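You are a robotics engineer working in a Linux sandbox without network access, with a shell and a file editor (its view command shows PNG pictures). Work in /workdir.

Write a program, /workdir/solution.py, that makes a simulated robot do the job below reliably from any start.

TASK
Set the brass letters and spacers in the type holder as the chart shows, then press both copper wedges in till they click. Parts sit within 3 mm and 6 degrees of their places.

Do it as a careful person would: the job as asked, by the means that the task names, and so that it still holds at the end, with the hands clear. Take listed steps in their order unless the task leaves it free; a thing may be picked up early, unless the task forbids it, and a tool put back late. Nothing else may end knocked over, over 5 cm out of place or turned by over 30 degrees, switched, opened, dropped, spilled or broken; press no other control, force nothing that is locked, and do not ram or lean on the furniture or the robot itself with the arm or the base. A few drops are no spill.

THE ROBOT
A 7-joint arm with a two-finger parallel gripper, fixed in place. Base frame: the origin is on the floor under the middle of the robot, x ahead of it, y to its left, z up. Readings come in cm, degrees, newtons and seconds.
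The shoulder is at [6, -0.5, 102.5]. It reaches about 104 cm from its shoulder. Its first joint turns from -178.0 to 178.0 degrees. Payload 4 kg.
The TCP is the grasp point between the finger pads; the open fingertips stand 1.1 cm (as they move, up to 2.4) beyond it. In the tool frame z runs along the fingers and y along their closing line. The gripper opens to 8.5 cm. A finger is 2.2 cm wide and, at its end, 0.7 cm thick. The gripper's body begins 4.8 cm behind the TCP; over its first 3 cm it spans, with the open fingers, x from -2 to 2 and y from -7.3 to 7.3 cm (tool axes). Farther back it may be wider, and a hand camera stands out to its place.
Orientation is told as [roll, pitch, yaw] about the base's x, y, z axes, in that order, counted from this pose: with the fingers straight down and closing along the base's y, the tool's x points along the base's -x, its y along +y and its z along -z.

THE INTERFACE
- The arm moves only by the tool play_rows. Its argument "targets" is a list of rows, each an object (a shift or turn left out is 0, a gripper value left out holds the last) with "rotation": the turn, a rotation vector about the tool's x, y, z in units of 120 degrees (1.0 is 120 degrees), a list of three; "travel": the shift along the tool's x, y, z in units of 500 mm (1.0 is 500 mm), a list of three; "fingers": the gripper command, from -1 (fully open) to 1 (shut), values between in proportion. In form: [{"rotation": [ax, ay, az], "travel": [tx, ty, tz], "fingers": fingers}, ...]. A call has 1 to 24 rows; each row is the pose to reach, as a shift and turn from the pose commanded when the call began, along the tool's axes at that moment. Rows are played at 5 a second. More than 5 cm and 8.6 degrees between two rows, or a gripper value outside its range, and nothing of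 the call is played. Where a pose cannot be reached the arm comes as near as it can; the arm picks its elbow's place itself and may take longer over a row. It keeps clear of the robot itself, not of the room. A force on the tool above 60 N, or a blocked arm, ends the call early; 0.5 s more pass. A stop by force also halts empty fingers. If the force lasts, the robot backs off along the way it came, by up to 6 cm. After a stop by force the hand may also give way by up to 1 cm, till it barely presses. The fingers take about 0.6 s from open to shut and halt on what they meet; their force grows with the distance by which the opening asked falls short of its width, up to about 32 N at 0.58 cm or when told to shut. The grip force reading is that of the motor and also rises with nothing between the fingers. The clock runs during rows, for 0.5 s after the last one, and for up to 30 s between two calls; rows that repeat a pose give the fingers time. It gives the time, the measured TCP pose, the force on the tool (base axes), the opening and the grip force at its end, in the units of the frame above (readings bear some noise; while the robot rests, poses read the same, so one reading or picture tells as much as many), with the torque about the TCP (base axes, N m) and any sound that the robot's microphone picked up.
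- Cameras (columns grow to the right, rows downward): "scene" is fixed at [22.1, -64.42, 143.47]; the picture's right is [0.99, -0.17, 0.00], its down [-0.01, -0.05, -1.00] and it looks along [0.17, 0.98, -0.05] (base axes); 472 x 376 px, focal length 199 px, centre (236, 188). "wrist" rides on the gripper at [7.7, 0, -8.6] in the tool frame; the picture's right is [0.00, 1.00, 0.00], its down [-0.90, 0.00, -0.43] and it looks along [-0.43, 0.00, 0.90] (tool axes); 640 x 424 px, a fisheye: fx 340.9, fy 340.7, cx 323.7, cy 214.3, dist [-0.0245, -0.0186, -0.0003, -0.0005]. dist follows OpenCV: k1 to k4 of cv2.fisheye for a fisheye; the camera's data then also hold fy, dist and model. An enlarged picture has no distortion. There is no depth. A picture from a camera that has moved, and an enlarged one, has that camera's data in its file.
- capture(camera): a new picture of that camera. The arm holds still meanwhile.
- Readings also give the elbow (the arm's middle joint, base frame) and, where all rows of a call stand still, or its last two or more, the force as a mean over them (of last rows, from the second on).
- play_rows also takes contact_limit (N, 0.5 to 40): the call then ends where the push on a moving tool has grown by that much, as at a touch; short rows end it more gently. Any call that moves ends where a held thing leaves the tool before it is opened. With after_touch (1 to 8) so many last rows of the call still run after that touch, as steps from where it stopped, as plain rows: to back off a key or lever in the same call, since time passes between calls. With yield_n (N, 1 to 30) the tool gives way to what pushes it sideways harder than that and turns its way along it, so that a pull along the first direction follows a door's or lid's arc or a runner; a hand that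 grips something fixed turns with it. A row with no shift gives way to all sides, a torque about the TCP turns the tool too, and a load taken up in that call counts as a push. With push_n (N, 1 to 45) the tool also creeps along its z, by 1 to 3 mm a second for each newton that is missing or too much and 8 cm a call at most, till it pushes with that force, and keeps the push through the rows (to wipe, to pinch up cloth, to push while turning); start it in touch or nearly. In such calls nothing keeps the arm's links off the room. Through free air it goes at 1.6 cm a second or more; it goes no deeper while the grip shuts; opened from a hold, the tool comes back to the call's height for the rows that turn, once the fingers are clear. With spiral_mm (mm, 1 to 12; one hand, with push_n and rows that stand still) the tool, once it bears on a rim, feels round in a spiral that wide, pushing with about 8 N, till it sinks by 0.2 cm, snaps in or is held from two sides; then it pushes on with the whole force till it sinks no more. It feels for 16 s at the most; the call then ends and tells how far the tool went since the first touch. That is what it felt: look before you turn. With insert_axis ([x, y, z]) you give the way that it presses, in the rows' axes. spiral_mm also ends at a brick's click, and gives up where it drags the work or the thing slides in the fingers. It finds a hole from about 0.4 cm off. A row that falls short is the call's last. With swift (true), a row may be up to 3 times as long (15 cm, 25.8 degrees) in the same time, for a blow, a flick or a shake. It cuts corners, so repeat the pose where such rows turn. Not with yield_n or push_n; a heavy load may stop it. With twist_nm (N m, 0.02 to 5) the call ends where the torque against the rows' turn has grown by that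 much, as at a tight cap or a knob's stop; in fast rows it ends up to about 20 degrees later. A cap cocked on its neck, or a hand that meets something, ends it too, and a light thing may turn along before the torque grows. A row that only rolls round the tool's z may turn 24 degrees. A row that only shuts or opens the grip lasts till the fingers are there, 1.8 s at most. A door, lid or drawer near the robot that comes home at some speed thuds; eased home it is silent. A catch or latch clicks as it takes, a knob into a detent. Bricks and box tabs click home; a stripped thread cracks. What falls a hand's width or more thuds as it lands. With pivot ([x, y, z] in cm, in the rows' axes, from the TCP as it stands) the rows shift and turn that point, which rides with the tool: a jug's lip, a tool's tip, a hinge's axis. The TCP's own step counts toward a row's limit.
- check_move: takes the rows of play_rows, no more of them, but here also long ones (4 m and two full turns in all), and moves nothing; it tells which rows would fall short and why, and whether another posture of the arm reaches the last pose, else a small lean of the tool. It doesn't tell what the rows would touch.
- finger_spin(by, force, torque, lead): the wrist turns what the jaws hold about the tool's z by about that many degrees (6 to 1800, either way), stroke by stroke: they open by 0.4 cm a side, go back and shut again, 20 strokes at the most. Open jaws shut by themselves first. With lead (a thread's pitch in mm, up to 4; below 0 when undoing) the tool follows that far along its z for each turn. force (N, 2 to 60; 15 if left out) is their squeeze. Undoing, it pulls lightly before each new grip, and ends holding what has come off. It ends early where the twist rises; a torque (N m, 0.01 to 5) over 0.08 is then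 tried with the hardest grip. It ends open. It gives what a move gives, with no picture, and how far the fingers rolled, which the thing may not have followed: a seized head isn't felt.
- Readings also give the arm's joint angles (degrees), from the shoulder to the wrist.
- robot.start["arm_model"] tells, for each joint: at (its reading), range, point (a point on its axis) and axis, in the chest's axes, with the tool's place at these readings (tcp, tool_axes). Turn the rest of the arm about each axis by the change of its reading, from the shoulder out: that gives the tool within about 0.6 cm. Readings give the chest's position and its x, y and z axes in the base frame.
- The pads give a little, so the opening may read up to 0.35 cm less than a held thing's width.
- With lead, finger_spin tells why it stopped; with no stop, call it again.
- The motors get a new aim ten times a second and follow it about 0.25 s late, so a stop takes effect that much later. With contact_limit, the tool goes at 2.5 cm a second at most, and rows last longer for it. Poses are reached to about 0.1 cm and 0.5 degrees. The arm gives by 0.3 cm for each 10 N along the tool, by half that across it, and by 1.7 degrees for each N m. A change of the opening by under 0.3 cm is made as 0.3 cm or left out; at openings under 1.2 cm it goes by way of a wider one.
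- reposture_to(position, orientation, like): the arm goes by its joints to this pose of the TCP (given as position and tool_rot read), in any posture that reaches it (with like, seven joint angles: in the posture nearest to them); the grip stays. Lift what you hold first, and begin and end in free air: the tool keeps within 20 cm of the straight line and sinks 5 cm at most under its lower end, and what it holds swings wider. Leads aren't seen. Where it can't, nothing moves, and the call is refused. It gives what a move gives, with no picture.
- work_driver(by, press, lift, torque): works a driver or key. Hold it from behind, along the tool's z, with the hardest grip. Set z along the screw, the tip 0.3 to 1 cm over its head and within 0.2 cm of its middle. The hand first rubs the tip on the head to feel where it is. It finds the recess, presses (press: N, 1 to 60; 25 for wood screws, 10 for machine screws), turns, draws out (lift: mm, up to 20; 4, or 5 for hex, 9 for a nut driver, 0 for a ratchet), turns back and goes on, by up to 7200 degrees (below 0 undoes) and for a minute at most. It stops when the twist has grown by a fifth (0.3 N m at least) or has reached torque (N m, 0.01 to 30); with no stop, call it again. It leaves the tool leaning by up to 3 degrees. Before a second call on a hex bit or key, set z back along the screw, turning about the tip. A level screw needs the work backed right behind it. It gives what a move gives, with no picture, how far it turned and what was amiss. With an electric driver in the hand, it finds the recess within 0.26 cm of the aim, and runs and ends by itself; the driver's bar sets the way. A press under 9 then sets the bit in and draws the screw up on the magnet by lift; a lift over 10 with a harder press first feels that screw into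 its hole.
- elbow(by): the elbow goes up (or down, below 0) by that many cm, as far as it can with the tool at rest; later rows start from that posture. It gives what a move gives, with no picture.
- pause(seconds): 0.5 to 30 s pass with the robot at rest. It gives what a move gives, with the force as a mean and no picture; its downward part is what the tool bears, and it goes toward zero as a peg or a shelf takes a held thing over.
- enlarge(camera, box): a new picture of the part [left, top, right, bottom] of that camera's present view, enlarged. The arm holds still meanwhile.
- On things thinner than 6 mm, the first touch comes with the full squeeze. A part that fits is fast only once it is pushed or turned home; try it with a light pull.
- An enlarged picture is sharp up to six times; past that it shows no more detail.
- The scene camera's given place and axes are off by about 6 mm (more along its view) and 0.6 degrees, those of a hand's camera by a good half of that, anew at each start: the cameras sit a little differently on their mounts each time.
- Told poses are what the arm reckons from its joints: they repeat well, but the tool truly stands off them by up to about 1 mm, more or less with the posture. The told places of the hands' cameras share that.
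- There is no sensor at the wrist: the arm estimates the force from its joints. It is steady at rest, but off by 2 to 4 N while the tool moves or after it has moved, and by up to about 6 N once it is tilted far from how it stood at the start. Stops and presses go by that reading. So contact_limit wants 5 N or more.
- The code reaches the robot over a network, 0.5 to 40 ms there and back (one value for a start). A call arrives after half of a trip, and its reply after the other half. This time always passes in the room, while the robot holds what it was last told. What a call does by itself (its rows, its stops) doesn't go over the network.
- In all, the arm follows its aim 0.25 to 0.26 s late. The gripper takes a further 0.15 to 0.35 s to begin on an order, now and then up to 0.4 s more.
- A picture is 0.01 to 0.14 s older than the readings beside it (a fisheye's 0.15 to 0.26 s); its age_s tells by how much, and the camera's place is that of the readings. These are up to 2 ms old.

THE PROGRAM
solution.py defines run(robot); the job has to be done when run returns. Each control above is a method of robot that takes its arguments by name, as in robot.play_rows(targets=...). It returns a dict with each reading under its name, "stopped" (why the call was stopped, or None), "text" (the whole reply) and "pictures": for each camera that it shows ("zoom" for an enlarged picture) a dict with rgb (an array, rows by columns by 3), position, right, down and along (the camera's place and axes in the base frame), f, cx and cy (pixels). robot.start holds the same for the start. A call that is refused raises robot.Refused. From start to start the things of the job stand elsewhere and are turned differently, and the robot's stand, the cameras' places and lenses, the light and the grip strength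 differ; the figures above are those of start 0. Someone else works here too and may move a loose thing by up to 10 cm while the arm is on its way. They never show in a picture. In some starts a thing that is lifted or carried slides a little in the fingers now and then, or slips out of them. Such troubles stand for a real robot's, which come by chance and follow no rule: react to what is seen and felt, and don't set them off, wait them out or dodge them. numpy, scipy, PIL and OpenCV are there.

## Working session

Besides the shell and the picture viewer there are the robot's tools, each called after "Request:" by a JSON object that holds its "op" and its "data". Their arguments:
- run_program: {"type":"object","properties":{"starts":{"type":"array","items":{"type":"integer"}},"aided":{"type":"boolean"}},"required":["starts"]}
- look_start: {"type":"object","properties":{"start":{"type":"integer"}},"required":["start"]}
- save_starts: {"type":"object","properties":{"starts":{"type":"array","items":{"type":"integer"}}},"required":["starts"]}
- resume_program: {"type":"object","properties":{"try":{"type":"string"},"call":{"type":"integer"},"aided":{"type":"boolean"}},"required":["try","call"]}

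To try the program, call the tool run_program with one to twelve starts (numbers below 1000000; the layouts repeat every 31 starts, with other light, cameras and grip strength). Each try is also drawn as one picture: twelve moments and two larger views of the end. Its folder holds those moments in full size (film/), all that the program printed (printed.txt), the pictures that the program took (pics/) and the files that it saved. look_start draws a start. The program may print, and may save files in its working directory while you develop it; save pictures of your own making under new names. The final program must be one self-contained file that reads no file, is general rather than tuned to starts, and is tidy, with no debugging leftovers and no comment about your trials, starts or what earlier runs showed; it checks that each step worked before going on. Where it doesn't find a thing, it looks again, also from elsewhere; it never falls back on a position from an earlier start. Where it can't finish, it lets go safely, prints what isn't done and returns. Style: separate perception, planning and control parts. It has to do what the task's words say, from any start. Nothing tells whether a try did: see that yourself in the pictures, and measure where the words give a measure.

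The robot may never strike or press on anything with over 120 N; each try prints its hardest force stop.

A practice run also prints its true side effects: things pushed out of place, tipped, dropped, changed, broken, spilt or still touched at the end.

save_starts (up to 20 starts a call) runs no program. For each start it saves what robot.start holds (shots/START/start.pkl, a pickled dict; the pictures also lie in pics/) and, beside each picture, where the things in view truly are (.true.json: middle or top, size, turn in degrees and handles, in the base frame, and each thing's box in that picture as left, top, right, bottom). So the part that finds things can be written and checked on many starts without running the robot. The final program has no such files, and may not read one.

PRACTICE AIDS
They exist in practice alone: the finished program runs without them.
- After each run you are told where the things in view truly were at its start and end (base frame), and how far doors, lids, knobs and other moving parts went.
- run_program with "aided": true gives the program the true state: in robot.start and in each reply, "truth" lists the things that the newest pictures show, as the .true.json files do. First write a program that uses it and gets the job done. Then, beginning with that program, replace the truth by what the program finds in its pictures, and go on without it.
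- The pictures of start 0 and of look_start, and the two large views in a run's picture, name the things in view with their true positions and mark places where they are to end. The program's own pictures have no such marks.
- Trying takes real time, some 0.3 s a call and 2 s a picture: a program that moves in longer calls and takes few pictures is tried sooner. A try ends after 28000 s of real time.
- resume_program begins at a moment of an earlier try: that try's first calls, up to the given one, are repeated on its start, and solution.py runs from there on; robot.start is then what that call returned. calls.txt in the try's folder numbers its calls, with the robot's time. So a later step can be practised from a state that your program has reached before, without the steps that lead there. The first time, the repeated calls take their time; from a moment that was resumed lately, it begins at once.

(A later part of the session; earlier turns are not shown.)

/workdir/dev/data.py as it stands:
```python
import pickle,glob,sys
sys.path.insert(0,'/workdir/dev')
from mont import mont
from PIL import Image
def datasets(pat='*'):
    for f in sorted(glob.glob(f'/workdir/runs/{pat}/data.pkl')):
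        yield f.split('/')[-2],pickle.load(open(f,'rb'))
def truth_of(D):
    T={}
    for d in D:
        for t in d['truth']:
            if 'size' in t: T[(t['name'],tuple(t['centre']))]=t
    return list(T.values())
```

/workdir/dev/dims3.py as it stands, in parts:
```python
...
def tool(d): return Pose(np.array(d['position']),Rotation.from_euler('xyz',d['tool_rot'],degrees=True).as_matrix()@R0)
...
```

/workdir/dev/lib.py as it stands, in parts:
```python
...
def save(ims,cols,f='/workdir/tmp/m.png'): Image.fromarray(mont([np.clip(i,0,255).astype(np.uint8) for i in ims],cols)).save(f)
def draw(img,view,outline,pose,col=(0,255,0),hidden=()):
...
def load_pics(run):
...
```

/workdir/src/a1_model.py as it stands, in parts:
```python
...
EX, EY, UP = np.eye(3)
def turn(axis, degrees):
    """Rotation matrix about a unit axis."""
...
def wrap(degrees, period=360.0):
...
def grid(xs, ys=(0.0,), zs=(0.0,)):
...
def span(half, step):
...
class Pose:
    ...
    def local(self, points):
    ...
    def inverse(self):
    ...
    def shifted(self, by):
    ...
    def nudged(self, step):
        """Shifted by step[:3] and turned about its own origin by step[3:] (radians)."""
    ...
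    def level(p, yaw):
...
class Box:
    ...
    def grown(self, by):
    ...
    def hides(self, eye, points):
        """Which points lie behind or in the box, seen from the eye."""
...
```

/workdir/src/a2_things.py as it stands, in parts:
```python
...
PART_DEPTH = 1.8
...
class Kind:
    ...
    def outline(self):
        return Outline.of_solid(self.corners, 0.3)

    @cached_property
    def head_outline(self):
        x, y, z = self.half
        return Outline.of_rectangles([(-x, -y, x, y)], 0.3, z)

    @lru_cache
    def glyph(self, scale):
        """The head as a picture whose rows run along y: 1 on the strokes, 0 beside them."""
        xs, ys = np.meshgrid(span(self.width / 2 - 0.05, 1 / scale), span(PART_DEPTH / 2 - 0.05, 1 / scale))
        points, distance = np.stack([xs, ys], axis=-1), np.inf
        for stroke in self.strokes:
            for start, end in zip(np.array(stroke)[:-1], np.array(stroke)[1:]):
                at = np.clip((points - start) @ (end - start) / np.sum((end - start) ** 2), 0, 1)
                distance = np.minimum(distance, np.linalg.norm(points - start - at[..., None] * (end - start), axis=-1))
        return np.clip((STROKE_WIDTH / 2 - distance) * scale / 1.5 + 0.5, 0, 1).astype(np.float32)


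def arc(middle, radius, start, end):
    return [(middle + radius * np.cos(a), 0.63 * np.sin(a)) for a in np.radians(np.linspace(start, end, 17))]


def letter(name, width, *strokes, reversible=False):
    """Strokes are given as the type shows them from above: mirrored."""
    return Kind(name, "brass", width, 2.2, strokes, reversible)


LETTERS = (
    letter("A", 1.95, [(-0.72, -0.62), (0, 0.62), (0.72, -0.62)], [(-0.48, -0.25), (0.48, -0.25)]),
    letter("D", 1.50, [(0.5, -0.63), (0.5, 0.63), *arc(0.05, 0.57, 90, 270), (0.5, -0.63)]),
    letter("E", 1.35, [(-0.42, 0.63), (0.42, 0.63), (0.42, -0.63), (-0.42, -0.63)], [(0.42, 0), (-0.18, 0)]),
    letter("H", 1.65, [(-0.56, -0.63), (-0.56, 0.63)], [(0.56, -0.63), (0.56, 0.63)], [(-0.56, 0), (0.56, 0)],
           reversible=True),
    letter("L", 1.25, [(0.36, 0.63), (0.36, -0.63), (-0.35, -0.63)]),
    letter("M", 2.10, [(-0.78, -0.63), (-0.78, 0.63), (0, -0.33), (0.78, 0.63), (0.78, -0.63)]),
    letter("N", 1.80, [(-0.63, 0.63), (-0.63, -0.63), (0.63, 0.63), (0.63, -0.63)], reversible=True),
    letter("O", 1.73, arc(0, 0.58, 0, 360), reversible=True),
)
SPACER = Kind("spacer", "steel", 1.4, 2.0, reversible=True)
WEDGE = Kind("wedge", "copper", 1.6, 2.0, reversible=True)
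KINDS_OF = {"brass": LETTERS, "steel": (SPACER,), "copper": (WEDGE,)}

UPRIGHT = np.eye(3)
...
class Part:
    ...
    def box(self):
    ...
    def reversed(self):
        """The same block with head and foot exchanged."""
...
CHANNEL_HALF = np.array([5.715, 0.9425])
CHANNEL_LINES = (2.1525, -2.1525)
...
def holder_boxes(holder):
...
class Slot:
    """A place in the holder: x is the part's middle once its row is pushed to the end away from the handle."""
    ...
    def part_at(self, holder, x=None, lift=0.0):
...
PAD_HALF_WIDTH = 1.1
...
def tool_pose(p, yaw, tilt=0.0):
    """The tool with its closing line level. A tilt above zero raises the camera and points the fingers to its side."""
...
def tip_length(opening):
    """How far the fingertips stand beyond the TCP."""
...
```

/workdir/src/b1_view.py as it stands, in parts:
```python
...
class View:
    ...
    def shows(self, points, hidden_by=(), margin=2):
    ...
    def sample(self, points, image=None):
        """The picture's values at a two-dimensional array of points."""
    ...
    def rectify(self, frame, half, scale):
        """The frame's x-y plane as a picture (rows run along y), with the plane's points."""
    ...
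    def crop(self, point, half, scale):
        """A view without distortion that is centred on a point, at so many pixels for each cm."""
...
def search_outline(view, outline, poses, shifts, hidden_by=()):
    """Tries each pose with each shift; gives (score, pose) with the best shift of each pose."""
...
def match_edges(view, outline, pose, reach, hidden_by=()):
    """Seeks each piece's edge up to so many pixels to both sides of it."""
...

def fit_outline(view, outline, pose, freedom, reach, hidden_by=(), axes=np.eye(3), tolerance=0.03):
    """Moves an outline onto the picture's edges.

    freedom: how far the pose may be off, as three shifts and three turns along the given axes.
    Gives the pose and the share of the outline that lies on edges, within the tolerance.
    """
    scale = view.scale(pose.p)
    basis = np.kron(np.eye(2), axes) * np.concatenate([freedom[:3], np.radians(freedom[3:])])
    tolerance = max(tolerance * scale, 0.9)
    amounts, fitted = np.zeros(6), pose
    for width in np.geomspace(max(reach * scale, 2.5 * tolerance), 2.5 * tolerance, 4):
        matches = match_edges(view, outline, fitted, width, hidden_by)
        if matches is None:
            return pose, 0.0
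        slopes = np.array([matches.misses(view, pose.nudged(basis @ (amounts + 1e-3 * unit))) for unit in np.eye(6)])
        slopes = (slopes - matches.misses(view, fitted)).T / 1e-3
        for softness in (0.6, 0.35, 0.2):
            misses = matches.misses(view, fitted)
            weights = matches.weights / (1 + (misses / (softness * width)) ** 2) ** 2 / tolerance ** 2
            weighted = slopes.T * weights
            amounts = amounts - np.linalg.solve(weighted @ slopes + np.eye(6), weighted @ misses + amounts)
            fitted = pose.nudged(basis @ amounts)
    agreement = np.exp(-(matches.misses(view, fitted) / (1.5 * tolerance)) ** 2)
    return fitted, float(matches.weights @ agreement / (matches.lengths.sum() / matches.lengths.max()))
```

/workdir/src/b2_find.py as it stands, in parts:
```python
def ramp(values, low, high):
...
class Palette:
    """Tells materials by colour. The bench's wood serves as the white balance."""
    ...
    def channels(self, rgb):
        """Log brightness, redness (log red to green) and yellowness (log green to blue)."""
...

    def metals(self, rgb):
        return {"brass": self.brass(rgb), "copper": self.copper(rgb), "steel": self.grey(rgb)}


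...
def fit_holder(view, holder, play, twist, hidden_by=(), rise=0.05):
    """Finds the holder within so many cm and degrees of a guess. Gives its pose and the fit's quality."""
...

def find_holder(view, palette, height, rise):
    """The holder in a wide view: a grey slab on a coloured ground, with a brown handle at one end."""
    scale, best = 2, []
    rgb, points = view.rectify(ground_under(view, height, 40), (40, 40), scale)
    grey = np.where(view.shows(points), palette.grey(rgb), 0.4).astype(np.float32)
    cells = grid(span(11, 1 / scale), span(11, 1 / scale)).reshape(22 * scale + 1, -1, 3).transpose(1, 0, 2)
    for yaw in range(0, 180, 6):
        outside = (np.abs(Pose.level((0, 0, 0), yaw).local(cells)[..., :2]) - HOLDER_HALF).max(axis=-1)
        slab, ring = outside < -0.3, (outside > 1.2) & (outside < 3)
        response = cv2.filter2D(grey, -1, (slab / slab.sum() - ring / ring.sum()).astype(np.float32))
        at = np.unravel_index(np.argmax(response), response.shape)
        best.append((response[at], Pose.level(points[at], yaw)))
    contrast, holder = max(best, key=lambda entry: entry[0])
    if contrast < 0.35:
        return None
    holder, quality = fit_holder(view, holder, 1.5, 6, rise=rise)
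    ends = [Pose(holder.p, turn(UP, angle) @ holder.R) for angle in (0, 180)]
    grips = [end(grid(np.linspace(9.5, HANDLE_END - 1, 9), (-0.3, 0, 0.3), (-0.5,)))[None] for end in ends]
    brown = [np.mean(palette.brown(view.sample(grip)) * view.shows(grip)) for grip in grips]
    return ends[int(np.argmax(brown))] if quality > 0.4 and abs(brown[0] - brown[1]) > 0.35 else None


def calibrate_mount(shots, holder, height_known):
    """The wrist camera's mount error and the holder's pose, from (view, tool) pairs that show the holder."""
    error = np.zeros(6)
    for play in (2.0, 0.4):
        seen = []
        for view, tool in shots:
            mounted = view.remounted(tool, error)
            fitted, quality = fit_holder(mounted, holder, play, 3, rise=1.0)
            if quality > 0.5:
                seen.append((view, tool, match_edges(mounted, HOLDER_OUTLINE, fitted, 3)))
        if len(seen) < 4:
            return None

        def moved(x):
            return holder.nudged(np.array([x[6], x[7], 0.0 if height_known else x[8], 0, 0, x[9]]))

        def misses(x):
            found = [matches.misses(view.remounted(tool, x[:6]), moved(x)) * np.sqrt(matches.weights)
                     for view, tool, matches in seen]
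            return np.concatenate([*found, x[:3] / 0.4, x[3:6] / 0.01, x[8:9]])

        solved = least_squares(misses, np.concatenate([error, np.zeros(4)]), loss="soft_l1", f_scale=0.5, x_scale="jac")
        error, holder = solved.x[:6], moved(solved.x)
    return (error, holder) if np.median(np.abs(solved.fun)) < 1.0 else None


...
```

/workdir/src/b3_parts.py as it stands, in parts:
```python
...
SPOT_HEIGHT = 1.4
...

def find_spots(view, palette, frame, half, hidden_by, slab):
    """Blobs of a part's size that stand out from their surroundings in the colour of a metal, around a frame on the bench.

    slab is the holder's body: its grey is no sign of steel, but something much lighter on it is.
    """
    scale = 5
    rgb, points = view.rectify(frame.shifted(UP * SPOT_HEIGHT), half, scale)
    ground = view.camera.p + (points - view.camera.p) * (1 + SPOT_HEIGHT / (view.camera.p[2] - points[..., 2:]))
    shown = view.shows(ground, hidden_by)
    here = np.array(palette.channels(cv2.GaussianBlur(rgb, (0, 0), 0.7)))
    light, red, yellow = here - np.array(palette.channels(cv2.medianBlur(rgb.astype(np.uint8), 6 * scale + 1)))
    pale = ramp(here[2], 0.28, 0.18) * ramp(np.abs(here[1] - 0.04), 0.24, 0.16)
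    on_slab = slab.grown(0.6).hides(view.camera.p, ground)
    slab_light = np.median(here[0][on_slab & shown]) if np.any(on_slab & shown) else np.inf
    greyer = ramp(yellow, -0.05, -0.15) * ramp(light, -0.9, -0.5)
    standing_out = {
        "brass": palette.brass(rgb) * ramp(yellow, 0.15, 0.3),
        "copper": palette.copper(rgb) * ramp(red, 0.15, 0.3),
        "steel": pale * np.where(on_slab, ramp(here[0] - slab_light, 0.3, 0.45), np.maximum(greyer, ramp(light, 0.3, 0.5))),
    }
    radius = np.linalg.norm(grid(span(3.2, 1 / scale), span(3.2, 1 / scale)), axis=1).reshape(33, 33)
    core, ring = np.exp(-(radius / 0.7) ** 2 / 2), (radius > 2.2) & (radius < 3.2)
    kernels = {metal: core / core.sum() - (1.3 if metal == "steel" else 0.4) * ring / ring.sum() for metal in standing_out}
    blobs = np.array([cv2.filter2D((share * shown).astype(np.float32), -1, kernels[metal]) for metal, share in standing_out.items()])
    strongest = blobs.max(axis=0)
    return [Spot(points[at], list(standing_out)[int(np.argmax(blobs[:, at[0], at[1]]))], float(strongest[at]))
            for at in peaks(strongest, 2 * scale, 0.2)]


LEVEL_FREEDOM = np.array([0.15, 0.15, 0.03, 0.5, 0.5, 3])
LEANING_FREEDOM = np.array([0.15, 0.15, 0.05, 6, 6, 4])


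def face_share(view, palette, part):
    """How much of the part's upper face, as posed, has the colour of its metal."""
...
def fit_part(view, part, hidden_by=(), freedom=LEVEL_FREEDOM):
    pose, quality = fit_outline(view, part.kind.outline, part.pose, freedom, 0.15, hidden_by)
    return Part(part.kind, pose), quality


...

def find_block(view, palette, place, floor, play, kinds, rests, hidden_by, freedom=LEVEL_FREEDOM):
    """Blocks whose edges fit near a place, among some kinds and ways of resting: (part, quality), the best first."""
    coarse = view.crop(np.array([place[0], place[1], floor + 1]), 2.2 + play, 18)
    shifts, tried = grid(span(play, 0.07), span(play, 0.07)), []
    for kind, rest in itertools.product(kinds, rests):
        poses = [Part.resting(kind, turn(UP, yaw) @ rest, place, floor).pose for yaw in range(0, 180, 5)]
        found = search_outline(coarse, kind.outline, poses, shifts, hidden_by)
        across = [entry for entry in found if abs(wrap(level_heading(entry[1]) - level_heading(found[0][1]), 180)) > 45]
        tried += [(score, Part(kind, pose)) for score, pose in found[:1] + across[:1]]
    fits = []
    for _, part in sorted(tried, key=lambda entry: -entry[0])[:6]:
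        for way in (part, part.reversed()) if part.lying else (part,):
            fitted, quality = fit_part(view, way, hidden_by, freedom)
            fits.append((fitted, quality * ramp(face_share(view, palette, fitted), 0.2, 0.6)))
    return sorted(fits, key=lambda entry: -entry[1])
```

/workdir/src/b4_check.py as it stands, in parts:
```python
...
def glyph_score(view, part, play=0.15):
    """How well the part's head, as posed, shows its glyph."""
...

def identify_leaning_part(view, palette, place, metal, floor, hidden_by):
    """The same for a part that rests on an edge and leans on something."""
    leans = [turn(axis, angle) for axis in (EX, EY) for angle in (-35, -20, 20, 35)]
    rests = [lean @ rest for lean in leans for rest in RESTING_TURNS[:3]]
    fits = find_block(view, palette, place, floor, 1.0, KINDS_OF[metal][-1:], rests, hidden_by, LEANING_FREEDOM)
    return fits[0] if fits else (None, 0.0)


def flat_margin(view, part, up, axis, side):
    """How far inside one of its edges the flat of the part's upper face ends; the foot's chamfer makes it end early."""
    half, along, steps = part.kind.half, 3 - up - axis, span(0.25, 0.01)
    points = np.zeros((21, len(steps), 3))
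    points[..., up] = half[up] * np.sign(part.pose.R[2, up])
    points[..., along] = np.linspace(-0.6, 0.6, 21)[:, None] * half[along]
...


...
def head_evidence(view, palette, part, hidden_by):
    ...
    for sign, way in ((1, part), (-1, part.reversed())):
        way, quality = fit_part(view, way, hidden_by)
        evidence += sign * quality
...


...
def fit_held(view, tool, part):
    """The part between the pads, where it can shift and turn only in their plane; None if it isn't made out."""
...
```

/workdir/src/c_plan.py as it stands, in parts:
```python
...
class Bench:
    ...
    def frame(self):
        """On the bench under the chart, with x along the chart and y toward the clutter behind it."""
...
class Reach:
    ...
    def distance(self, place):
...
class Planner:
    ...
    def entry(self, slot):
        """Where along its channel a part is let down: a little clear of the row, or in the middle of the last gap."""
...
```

View /workdir/tmp/m.png

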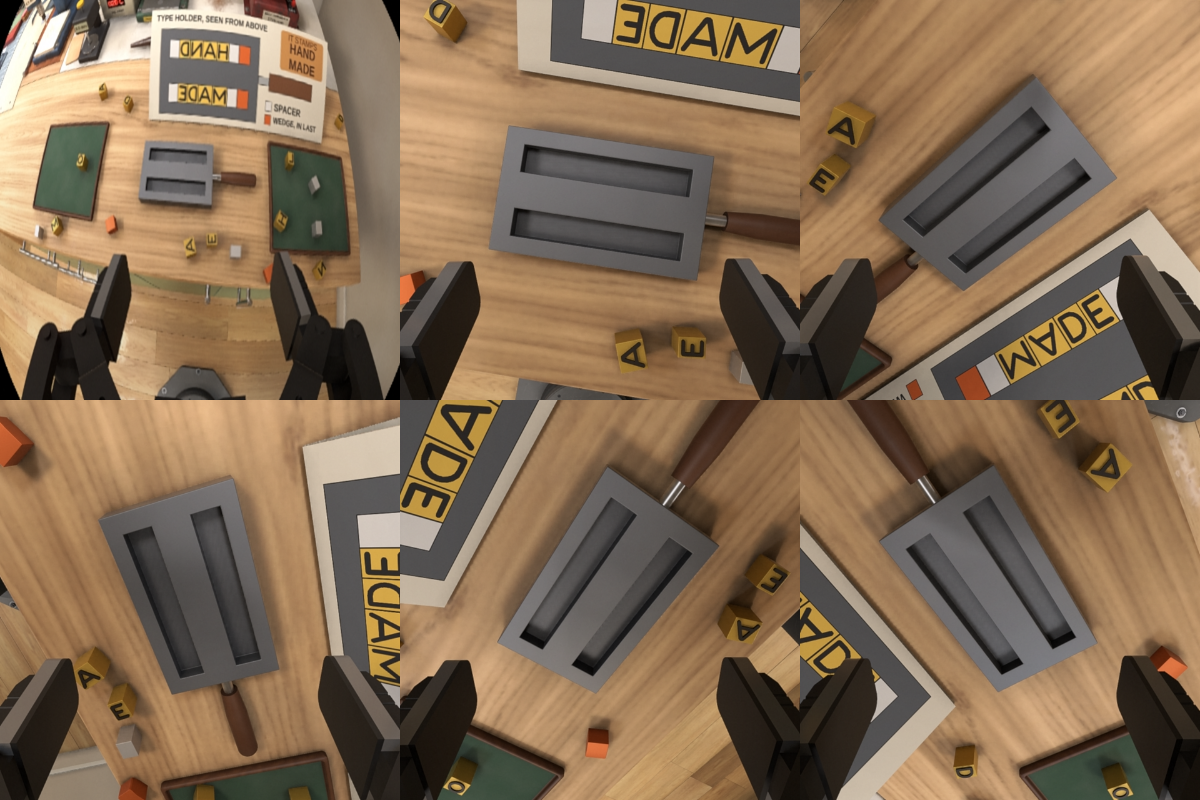

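```bash
cd /workdir && cat dev/plan_test.py; cat > tmp/t.py <<'EOF'
exec(open('/workdir/dev/lib.py').read())
import re
KN={k.name:k for k in (*LETTERS,SPACER,WEDGE)}
for run in ['017_start6','018_start0','018_start1','018_start2','018_start3']:
    g=load_pics(run); L=open(f'runs/{run}/log.txt').read().split('\n'); out=[]
    for a,b in zip(L,L[1:]):
        m=re.match(r'\[\d+ p(\d+)\] held (\w+)',b)
        if not m or 'holder' not in a: continue
        v=g(int(m[1])); v.screens=v.screens[:2]; k=KN[m[2]]; tool=v.tool
        grip=np.array([PAD_HALF_WIDTH+.1-k.width/2,0,Planner.TIP_OVER_FOOT+tip_length(PART_DEPTH)-k.height/2])
        best=None
        for side in (0,180):
            pose=Pose.level((0,0,0),0); t=tool_pose(pose(grip),side); load=t.inverse()@pose
            p=Part(k,tool@load)
            f=fit_held(v,tool,p)
            if f is None: continue
            po,q=fit_outline(v,k.outline,f.pose,np.array([.1,.15,.01,0,.3,3]),.12,axes=tool.R,tolerance=.025)
            d=tool.R.T@(po.p-f.pose.p); yaw=wrap(po.yaw-f.pose.yaw)
            sc=q+(glyph_score(v,Part(k,po),.06) if k.strokes else 0)-np.linalg.norm(f.pose.p-p.pose.p)
            if best is None or sc>best[0]: best=(sc,'%s y%+.2f a%+.1f q%.2f'%(k.name[:2],d[1],yaw,q))
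        if best: out.append(best[1])
        if len(out)>=14: break
    print(run,' | '.join(out))
EOF
python3 tmp/t.py
```

```text
exec(open('/workdir/dev/lib.py').read())
import time
st=pickle.load(open('shots/0/start.pkl','rb')); reach=Reach(st)
KN={k.name.lower():k for k in LETTERS}
def kind_of(n): return SPACER if n=='spacer' else WEDGE if 'wedge' in n else KN[n.split()[1]]
def bench_of(name,D):
    H=true_holder(D); views=[view_of(name,d) for d in D if d['tag']=='survey']; pal=Palette(views[2])
    ch=next(c for v in views[2:]+views if (c:=find_chart(v,pal)))
    b=Bench(H,ch); b.trays=find_trays(views,pal,Pose.level(b.frame((-9,-14,0)),ch.yaw),(53,18),b.floor)
    for t in truth_of(D):
        if t['size'][0]<3:
            k=kind_of(t['name']); R=turn(UP,t['yaw'])@(turn(EY,90) if t['tilt']>45 else np.eye(3))
            p=Part.resting(k,R,t['centre'],t['foot_top_z'][0]); b.spots.append(Spot(np.array([*p.pose.p[:2],89.9]),k.metal,1,p,looks=1))
    return b
if __name__=='__main__':
  for name,D in datasets():
    b=bench_of(name,D); pl=Planner(reach,b); out=[]; t0=time.time()
    for s in list(b.spots):
        if s.part.kind.name in 'LO': continue
        slot=Slot(s.part.kind,0,-2.1525); orig=s.part; seq=''
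        start=next(pl.viewpoints(b.holder.p,20,[reach.facing(b.holder.p)],(0,50)))
        vp=next(pl.viewpoints(s.place,20,[reach.facing(s.place)+o for o in (0,25,-25,50,-50,80,-80)],(0,48,12,38)),None)
        if vp is None or pl.path(start,reach.joints(start)[0][6],vp,8.5,None) is None: seq+='!view'
        for k in range(4):
            t1=time.time(); m=pl.next_move(s,slot)
            if m is None: seq+='X'; break
            h=pl.hover(m.tool,m.opening)
            if pl.path(start,reach.joints(start)[0][6],h,m.opening,None) is None: seq+='!p1'
            w=round(grip_width(m.load),1); h=pl.hover(m.tool,w,m.load)
            g=pl.hover(m.tool_for(m.goal),w,m.load) if m.goal else m.tool_for(slot.part_at(b.holder,-3,pl.ENTRY_LIFT))
            b.spots.remove(s); P=pl.path(h,reach.joints(h)[0][6],g,w,m.load); b.spots.append(s)
            if P is None: seq+='!p2'
            if time.time()-t1>3: seq+='(%.0fs)'%(time.time()-t1)
            if not m.goal: seq+='I'; break
            seq+='%s%d'%('f' if m.goal.upright!=s.part.upright else 'm',round(tool_angles(m.tool)[1])); s.part=m.goal; s.place=m.goal.pose.p
        s.part=orig; s.place=orig.pose.p; out.append(orig.kind.name[0]+':'+seq)
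    print(name,len(b.trays),' '.join(out),'%.0fs'%(time.time()-t0))
017_start6 sp y+0.02 a-0.6 q0.89 | D y-0.09 a+0.0 q0.75 | N y+0.02 a+0.0 q0.84 | A y+0.02 a-0.3 q0.86 | H y-0.01 a-0.0 q0.85 | sp y-0.01 a-0.5 q0.92 | sp y+0.03 a-0.1 q0.91 | E y-0.02 a+0.4 q0.84 | D y-0.02 a-0.2 q0.75 | A y-0.02 a+0.4 q0.79 | M y+0.03 a-0.6 q0.84 | sp y+0.00 a+0.1 q0.84 | we y-0.00 a-0.1 q0.94 | we y-0.01 a-0.0 q0.94
018_start0 sp y-0.01 a+0.0 q0.91 | D y+0.00 a-0.1 q0.80 | N y-0.04 a-0.1 q0.78 | A y+0.02 a+0.0 q0.83 | H y+0.00 a-0.3 q0.82 | sp y-0.00 a+0.0 q0.83 | sp y-0.00 a+0.1 q0.85 | E y-0.02 a-0.3 q0.78 | D y+0.01 a-0.0 q0.87 | A y+0.07 a+1.0 q0.82 | M y-0.03 a+0.2 q0.83 | sp y+0.02 a-0.1 q0.89 | we y-0.08 a+0.1 q0.87 | we y-0.02 a+0.1 q0.84
018_start1 sp y+0.03 a+0.0 q0.80 | D y+0.00 a-0.3 q0.84 | N y+0.04 a+0.2 q0.87 | A y+0.04 a-0.2 q0.81 | H y+0.09 a+0.3 q0.76 | sp y+0.04 a-0.4 q0.89 | sp y+0.03 a-0.4 q0.84 | E y+0.09 a-0.1 q0.75 | D y+0.03 a-0.4 q0.84 | A y+0.02 a+0.0 q0.87 | A y+0.04 a-0.3 q0.81 | A y+0.04 a+0.1 q0.71 | A y+0.10 a-0.0 q0.75 | A y+0.02 a+0.0 q0.86
018_start2 sp y-0.00 a-0.5 q0.89 | D y-0.06 a-0.7 q0.69 | N y-0.08 a-0.3 q0.76 | A y-0.03 a-0.3 q0.85 | H y-0.03 a-0.3 q0.74 | sp y+0.02 a-0.5 q0.91 | sp y-0.02 a-0.4 q0.89 | E y-0.01 a-0.4 q0.70 | D y-0.00 a-0.2 q0.89 | A y+0.00 a-0.3 q0.82 | M y-0.01 a-0.3 q0.78 | sp y-0.02 a-0.5 q0.89 | we y+0.00 a-0.3 q0.93 | we y-0.02 a-0.0 q0.86
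018_start3 sp y-0.00 a-1.0 q0.81 | sp y+0.01 a-2.0 q0.87 | D y+0.00 a-1.6 q0.72 | N y+0.11 a-2.0 q0.79 | N y+0.12 a-1.9 q0.72 | N y+0.09 a-2.0 q0.77 | N y+0.09 a-2.1 q0.86 | N y+0.04 a-1.5 q0.66 | A y+0.07 a-1.8 q0.78 | A y-0.07 a-1.7 q0.66 | A y+0.07 a-2.2 q0.67 | A y+0.10 a-1.9 q0.83 | A y+0.11 a-0.9 q0.75 | H y+0.07 a-0.2 q0.57
```

```bash
cd /workdir && cat > tmp/t.py <<'EOF'
exec(open('/workdir/dev/lib.py').read())
g=load_pics('018_start1')
def sq(v): 
    im=v.rgb
    if im.shape[0]!=im.shape[1]: im=im[:,108:532]
    return cv2.resize(im,(500,500))
save([sq(g(n)) for n in (102,105,107,114,122,127)],3)
EOF
python3 tmp/t.py
```

```text
(no output)
```

View /workdir/tmp/m.png

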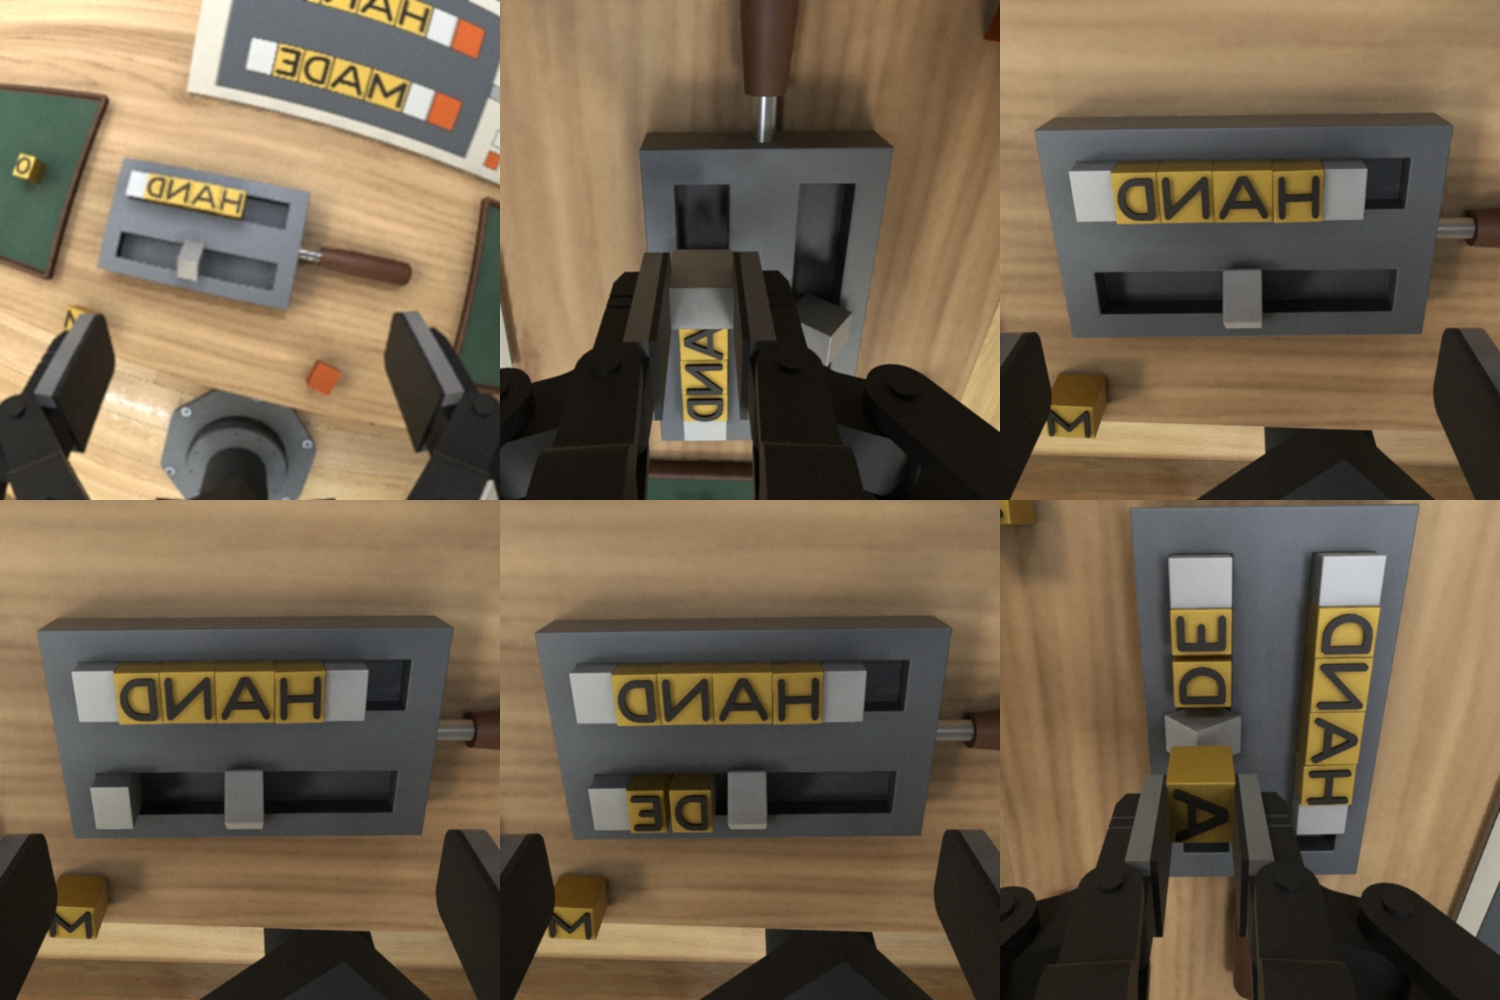

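```bash
cd /workdir && cat > tmp/t.py <<'EOF'
exec(open('/workdir/dev/lib.py').read())
import re
ims=[]
for run in ['017_start6','018_start0','018_start1','018_start2','018_start3']:
    g=load_pics(run); L=open(f'runs/{run}/log.txt').read().split('\n'); pal=Palette(g(1))
    c=[l for l in L if ' cal ' in l][-1]; nums=[float(x) for x in re.findall(r'-?\d+\.?\d*',c.split('cal')[1])]
    H=Pose.level(nums[6:9],nums[9])
    ns=[int(re.match(r'\[\d+ p(\d+)',l)[1]) for l in L if ' seat ' in l]
    ns=[ns[2],ns[6]]+([102,105] if run.endswith('1') else [11,12] if run.endswith('0') else [])
    for n in ns:
        v=g(n); h,q=fit_holder(v,H,.6,3,rise=0)
        rgb,pts=v.rectify(h.shifted(UP*.3),(8.5,5.5),12); rgb=rgb[::-1]
        l,r,y=pal.channels(cv2.GaussianBlur(rgb,(0,0),1))
        m=np.abs(h.local(pts[::-1])[...,1])<.8; m&=np.abs(h.local(pts[::-1])[...,0])<6
        w=(r+y)-np.median((r+y)[m]); ll=l-np.median(l[m])
        ims+= [rgb,np.dstack([128+w*600]*3),np.dstack([128+ll*200]*3)]
save(ims,6)
EOF
python3 tmp/t.py
```

```text
(no output)
```

View /workdir/tmp/m.png

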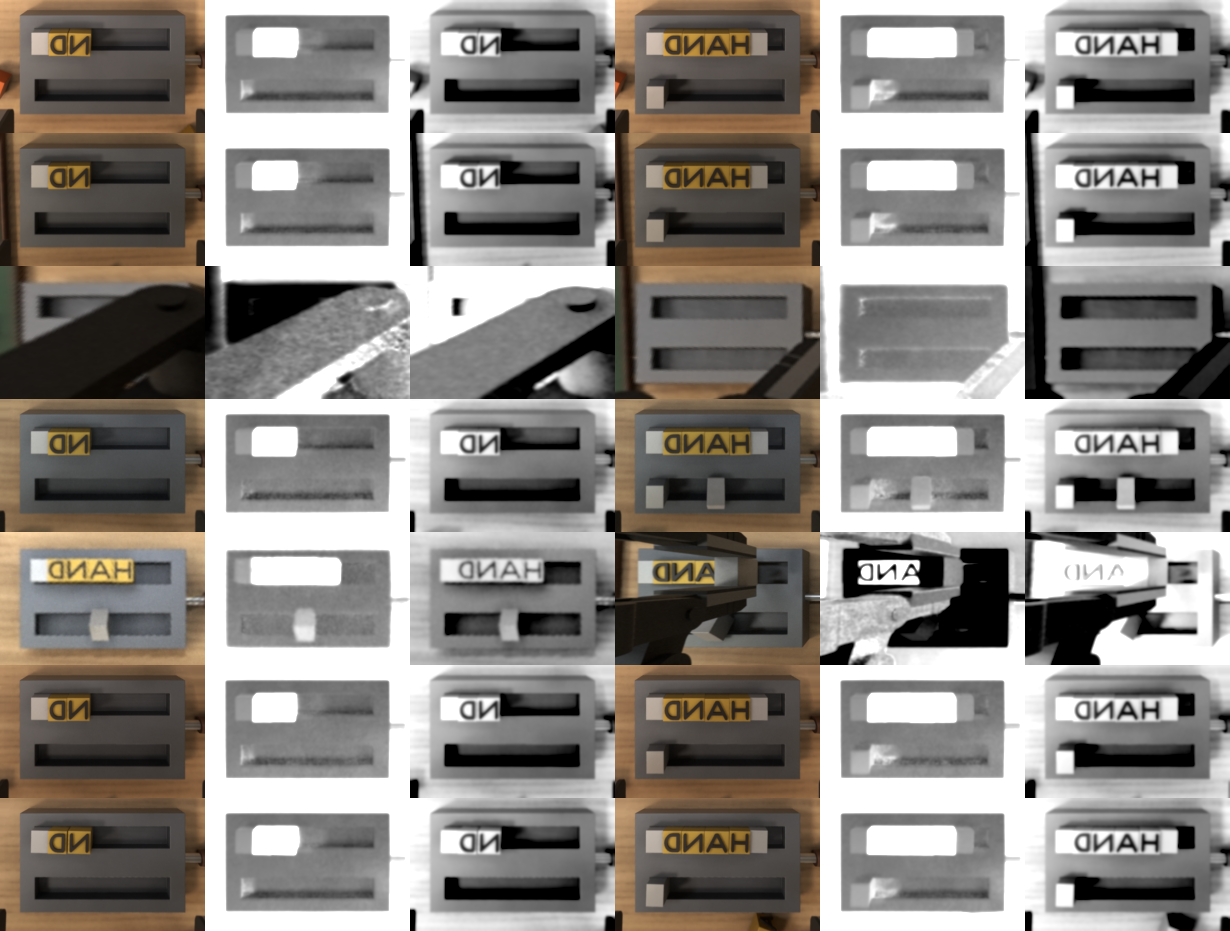

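```bash
cd /workdir && cp -r src tmp/src_v1 && python3 - <<'EOF'
import re
def edit(p, pairs):
    s=open(p).read()
    for a,b in pairs:
        if isinstance(a,tuple):
            i=s.index(a[0]); j=s.index(a[1],i) if a[1] else len(s)
            s=s[:i]+b+s[j:]
        else:
            assert s.count(a)==1,(p,a,s.count(a))
            s=s.replace(a,b)
    open(p,'w').write(s)
open('dev/ed.py','w').write('''def edit(p, pairs):
    s=open(p).read()
    for a,b in pairs:
        if isinstance(a,tuple):
            assert s.count(a[0])==1,(p,a,s.count(a[0]))
            i=s.index(a[0]); j=s.index(a[1],i) if a[1] else len(s)
            s=s[:i]+b+s[j:]
        else:
            assert s.count(a)==1,(p,a,s.count(a))
            s=s.replace(a,b)
    open(p,'w').write(s)
''')
edit('src/b1_view.py',[(('def fit_outline',None),'''def fit_outline(views, outline, pose, freedom, reach, hidden_by=(), axes=np.eye(3), tolerance=0.03):
    """Moves an outline onto the edges in one or more pictures.

    freedom: how far the pose may be off, as three shifts and three turns along the given axes.
    Gives the pose and the share of the outline that lies on edges, within the tolerance.
    """
    scale = min(view.scale(pose.p) for view in views)
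    basis = np.kron(np.eye(2), axes) * np.concatenate([freedom[:3], np.radians(freedom[3:])])
    tolerance = max(tolerance * scale, 0.9)
    amounts, fitted, matches = np.zeros(6), pose, []

    def misses_at(pose):
        return np.concatenate([found.misses(view, pose) for view, found in zip(views, matches)])

    for width in np.geomspace(max(reach * scale, 2.5 * tolerance), 2.5 * tolerance, 4):
        matches = [match_edges(view, outline, fitted, width, hidden_by) for view in views]
        if not all(matches):
            return pose, 0.0
        worth = np.concatenate([found.weights for found in matches])
        slopes = np.array([misses_at(pose.nudged(basis @ (amounts + 1e-3 * unit))) for unit in np.eye(6)])
        slopes = (slopes - misses_at(fitted)).T / 1e-3
        for softness in (0.6, 0.35, 0.2):
            misses = misses_at(fitted)
            weighted = slopes.T * worth / (1 + (misses / (softness * width)) ** 2) ** 2 / tolerance ** 2
            amounts = amounts - np.linalg.solve(weighted @ slopes + np.eye(6), weighted @ misses + amounts)
            fitted = pose.nudged(basis @ amounts)
    agreement = np.exp(-(misses_at(fitted) / (1.5 * tolerance)) ** 2)
    return fitted, float(worth @ agreement / sum(found.lengths.sum() / found.lengths.max() for found in matches))


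def meeting_point(views, points):
    """The point nearest to the lines of sight from each view's camera through its own point."""
    sights = [point - view.camera.p for view, point in zip(views, points)]
    across = [np.eye(3) - np.outer(sight, sight) / (sight @ sight) for sight in sights]
    return np.linalg.solve(sum(across) + 1e-3 * np.eye(3), sum(a @ point for a, point in zip(across, points)) + 1e-3 * points[0])
''')])
for p in ('src/b2_find.py','src/b3_parts.py','src/b4_check.py'):
    s=open(p).read(); s=s.replace('fit_outline(view,','fit_outline([view],'); open(p,'w').write(s)

edit('src/b2_find.py',[("""        if len(seen) < 4:
            return None
""","""        if len(seen) < 4 or np.linalg.norm(np.ptp([tool.p[:2] for _, tool, _ in seen], axis=0)) < 16:
            return None
"""),
("""    def metals(self, rgb):
""","""    def steel_on(self, rgb, holder_rgb):
        \"\"\"Steel is lighter than the holder, or as light and less blue.\"\"\"
        light, red, yellow = np.moveaxis(np.stack(self.channels(rgb), axis=-1) - self.channels(holder_rgb), -1, 0)
        return np.maximum(ramp(light, 0.3, 0.45), ramp(light, -0.25, 0.0) * ramp(red + yellow, 0.04, 0.08))

    def metals(self, rgb):
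"""),
("""def find_holder(view""","""def holder_colour(view, holder, hidden_by):
    \"\"\"The colour of the holder's top face, or None where too little of it shows.\"\"\"
    points = holder(grid(span(6.5, 0.25), (-3.7, -0.6, 0.0, 0.6, 3.7)))[None]
    shown = view.shows(points, hidden_by)
    return np.median(view.sample(points)[shown], axis=0) if shown.sum() > 20 else None


def find_holder(view""")])

edit('src/b3_parts.py',[(('def find_spots','    standing_out = {'),'''def find_spots(view, palette, frame, half, hidden_by, holder):
    """Blobs of a part's size that stand out from their surroundings in a metal's colour, around a frame on the bench."""
    scale = 5
    rgb, points = view.rectify(frame.shifted(UP * SPOT_HEIGHT), half, scale)
    ground = view.camera.p + (points - view.camera.p) * (1 + SPOT_HEIGHT / (view.camera.p[2] - points[..., 2:]))
    shown = view.shows(ground, hidden_by)
    smooth = cv2.GaussianBlur(rgb, (0, 0), 0.7)
    here = np.array(palette.channels(smooth))
    light, red, yellow = here - np.array(palette.channels(cv2.medianBlur(rgb.astype(np.uint8), 6 * scale + 1)))
    pale = ramp(here[2], 0.28, 0.18) * ramp(np.abs(here[1] - 0.04), 0.24, 0.16)
    grey = holder_colour(view, holder, hidden_by)
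    on_holder = 0.0 if grey is None else palette.steel_on(smooth, grey)
    on_bench = np.maximum(ramp(yellow, -0.05, -0.15) * ramp(light, -0.9, -0.5), ramp(light, 0.3, 0.5))
'''),
("""pale * np.where(on_slab, ramp(here[0] - slab_light, 0.3, 0.45), np.maximum(greyer, ramp(light, 0.3, 0.5))),""",
 """pale * np.where(holder_boxes(holder)[0].grown(0.6).hides(view.camera.p, ground), on_holder, on_bench),"""),
("""LEVEL_FREEDOM = np.array([0.15, 0.15, 0.03, 0.5, 0.5, 3])
LEANING_FREEDOM = np.array([0.15, 0.15, 0.05, 6, 6, 4])
""","""LEVEL_FREEDOM = np.array([0.15, 0.15, 0.03, 0.5, 0.5, 3])
FULL_FREEDOM = np.array([0.2, 0.2, 0.2, 8, 8, 8])
"""),
("def find_block(view, palette, place, floor, play, kinds, rests, hidden_by, freedom=LEVEL_FREEDOM):","def find_block(view, palette, place, floor, play, kinds, rests, hidden_by):"),
("fit_part(view, way, hidden_by, freedom)","fit_part(view, way, hidden_by)"),
])
s=open('src/b3_parts.py').read()+'''

@lru_cache
def block_turns():
    """All ways in which a block can be turned, about 12 degrees apart; those that look the same are left out."""
    heights = (np.arange(140) + 0.5) / 140
    return [turn(UP, 137.5 * k) @ turn(EY, np.degrees(np.arccos(height))) @ turn(UP, spin)
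            for k, height in enumerate(heights) for spin in range(0, 180, 12)]


def find_tumbled_block(views, palette, place, kinds, guesses, hidden_by):
    """A block that rests in any way near a place, from views of two or more sides: (part, quality)."""
    hidden_by = [box for box in hidden_by if box.distance(place) < 4]
    crops = [view.crop(place, 3.0, 12) for view in views]
    shifts = [grid(span(0.9, 0.09), span(0.9, 0.09)) @ crop.camera.R.T for crop in crops]
    tried = []
    for kind, R in itertools.product(kinds, block_turns()):
        hits = [hit for crop, steps in zip(crops, shifts)
                for hit in search_outline(crop, kind.outline, [Pose(place, R)], steps, hidden_by)]
        if len(hits) == len(crops):
            middle = meeting_point(crops, [pose.p for _, pose in hits])
            tried.append((sum(score for score, _ in hits), Part(kind, Pose(middle, R))))

    def fitted(part):
        pose, quality = fit_outline(views, part.kind.outline, part.pose, FULL_FREEDOM, 0.25, hidden_by)
        part = Part(part.kind, pose)
        return part, quality * ramp(np.mean([face_share(view, palette, part) for view in views]), 0.15, 0.5)

    starts = [*guesses, *(part for _, part in sorted(tried, key=lambda entry: -entry[0])[:25])]
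    if not starts:
        return None, 0.0
    best, _ = max(map(fitted, starts), key=lambda entry: entry[1])
    axes = [np.eye(3)[:, order] * (1, 1, np.linalg.det(np.eye(3)[:, order])) for order in itertools.permutations(range(3))]
    others = [Part(kind, Pose(best.pose.p, best.pose.R @ swap)) for kind in KINDS_OF[best.kind.metal] for swap in axes]
    return max((fitted(way) for part in others for way in (part, part.reversed())), key=lambda entry: entry[1])
'''
open('src/b3_parts.py','w').write(s)
edit('src/b4_check.py',[(('def identify_leaning_part','def flat_margin'),'')])
EOF
cat > tmp/t.py <<'EOF'
exec(open('/workdir/dev/lib.py').read())
import re,time
run='018_start1'; g=load_pics(run); pal=Palette(g(1)); H=Pose.level((29.44,48.32,90.5),-41.9)
row1=[SPACER,LETTERS[1],LETTERS[6],LETTERS[0],LETTERS[3],SPACER]; x=-CHANNEL_HALF[0]; boxes=[]
for k in row1: boxes.append(Slot(k,x+k.width/2,CHANNEL_LINES[0]).part_at(H).box); x+=k.width
for n in (102,107,114,100,96):
    v=g(n); sp=find_spots(v,pal,Pose.level((*H.p[:2],88.5),H.yaw),(9,7),[b.grown(.5) for b in boxes]+[holder_boxes(H)[1].grown(.4)],H)
    print(n,[(s.metal,round(s.strength,2),H.local(s.place).round(1)) for s in sp])
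for pair in [(107,102),(114,127),(107,105)]:
    views=[g(n) for n in pair]; t=time.time()
    p,q=find_tumbled_block(views,pal,np.array([27.9,47.1,90.7]),[SPACER],[],boxes)
    print(pair,p.pose.p,p.pose.R[2],round(q,2),time.time()-t)
    if pair==(107,102):
        ims=[]
        for n in (107,102,127,105):
            c=g(n).crop(p.pose.p,3,60); im=c.rgb.clip(0,255).astype(np.uint8).copy(); draw(im,c,SPACER.outline,p.pose); ims.append(im)
        save(ims,4)
EOF
python3 tmp/t.py
```

```text
102 [('steel', 0.64, array([-0.6, -2.4, -0.6])), ('steel', 0.24, array([ 6.6,  4. , -0.6])), ('steel', 0.22, array([-7. , -3.6, -0.6]))]
107 [('steel', 0.63, array([-0.2, -3.6, -0.6])), ('brass', 0.36, array([-7. , -7. , -0.6])), ('steel', 0.25, array([-6.6,  3.8, -0.6]))]
114 [('steel', 0.72, array([-5.6, -3.6, -0.6])), ('steel', 0.65, array([-0.2, -3.6, -0.6])), ('brass', 0.29, array([-6.8, -7. , -0.6])), ('steel', 0.25, array([-6.6,  3.8, -0.6])), ('steel', 0.23, array([ 6.6, -3.8, -0.6]))]
100 [('brass', 0.35, array([-7. , -7. , -0.6])), ('steel', 0.27, array([-6.4, -4.2, -0.6])), ('steel', 0.23, array([-6.6,  3.8, -0.6])), ('steel', 0.22, array([ 6.6, -3.8, -0.6])), ('steel', 0.22, array([-2.2, -4.4, -0.6]))]
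96 [('brass', 0.38, array([-7. , -7. , -0.6])), ('steel', 0.21, array([-6.6, -4.2, -0.6]))]
(107, 102) [27.81 46.8  90.97] [ 0.05  0.77 -0.63] 0.69 7.554271459579468
(114, 127) [27.93 46.8  91.3 ] [ 0.   0.6 -0.8] 0.63 8.115618705749512
(107, 105) [27.98 46.84 91.02] [0.02 0.92 0.4 ] 0.74 5.320040225982666
```

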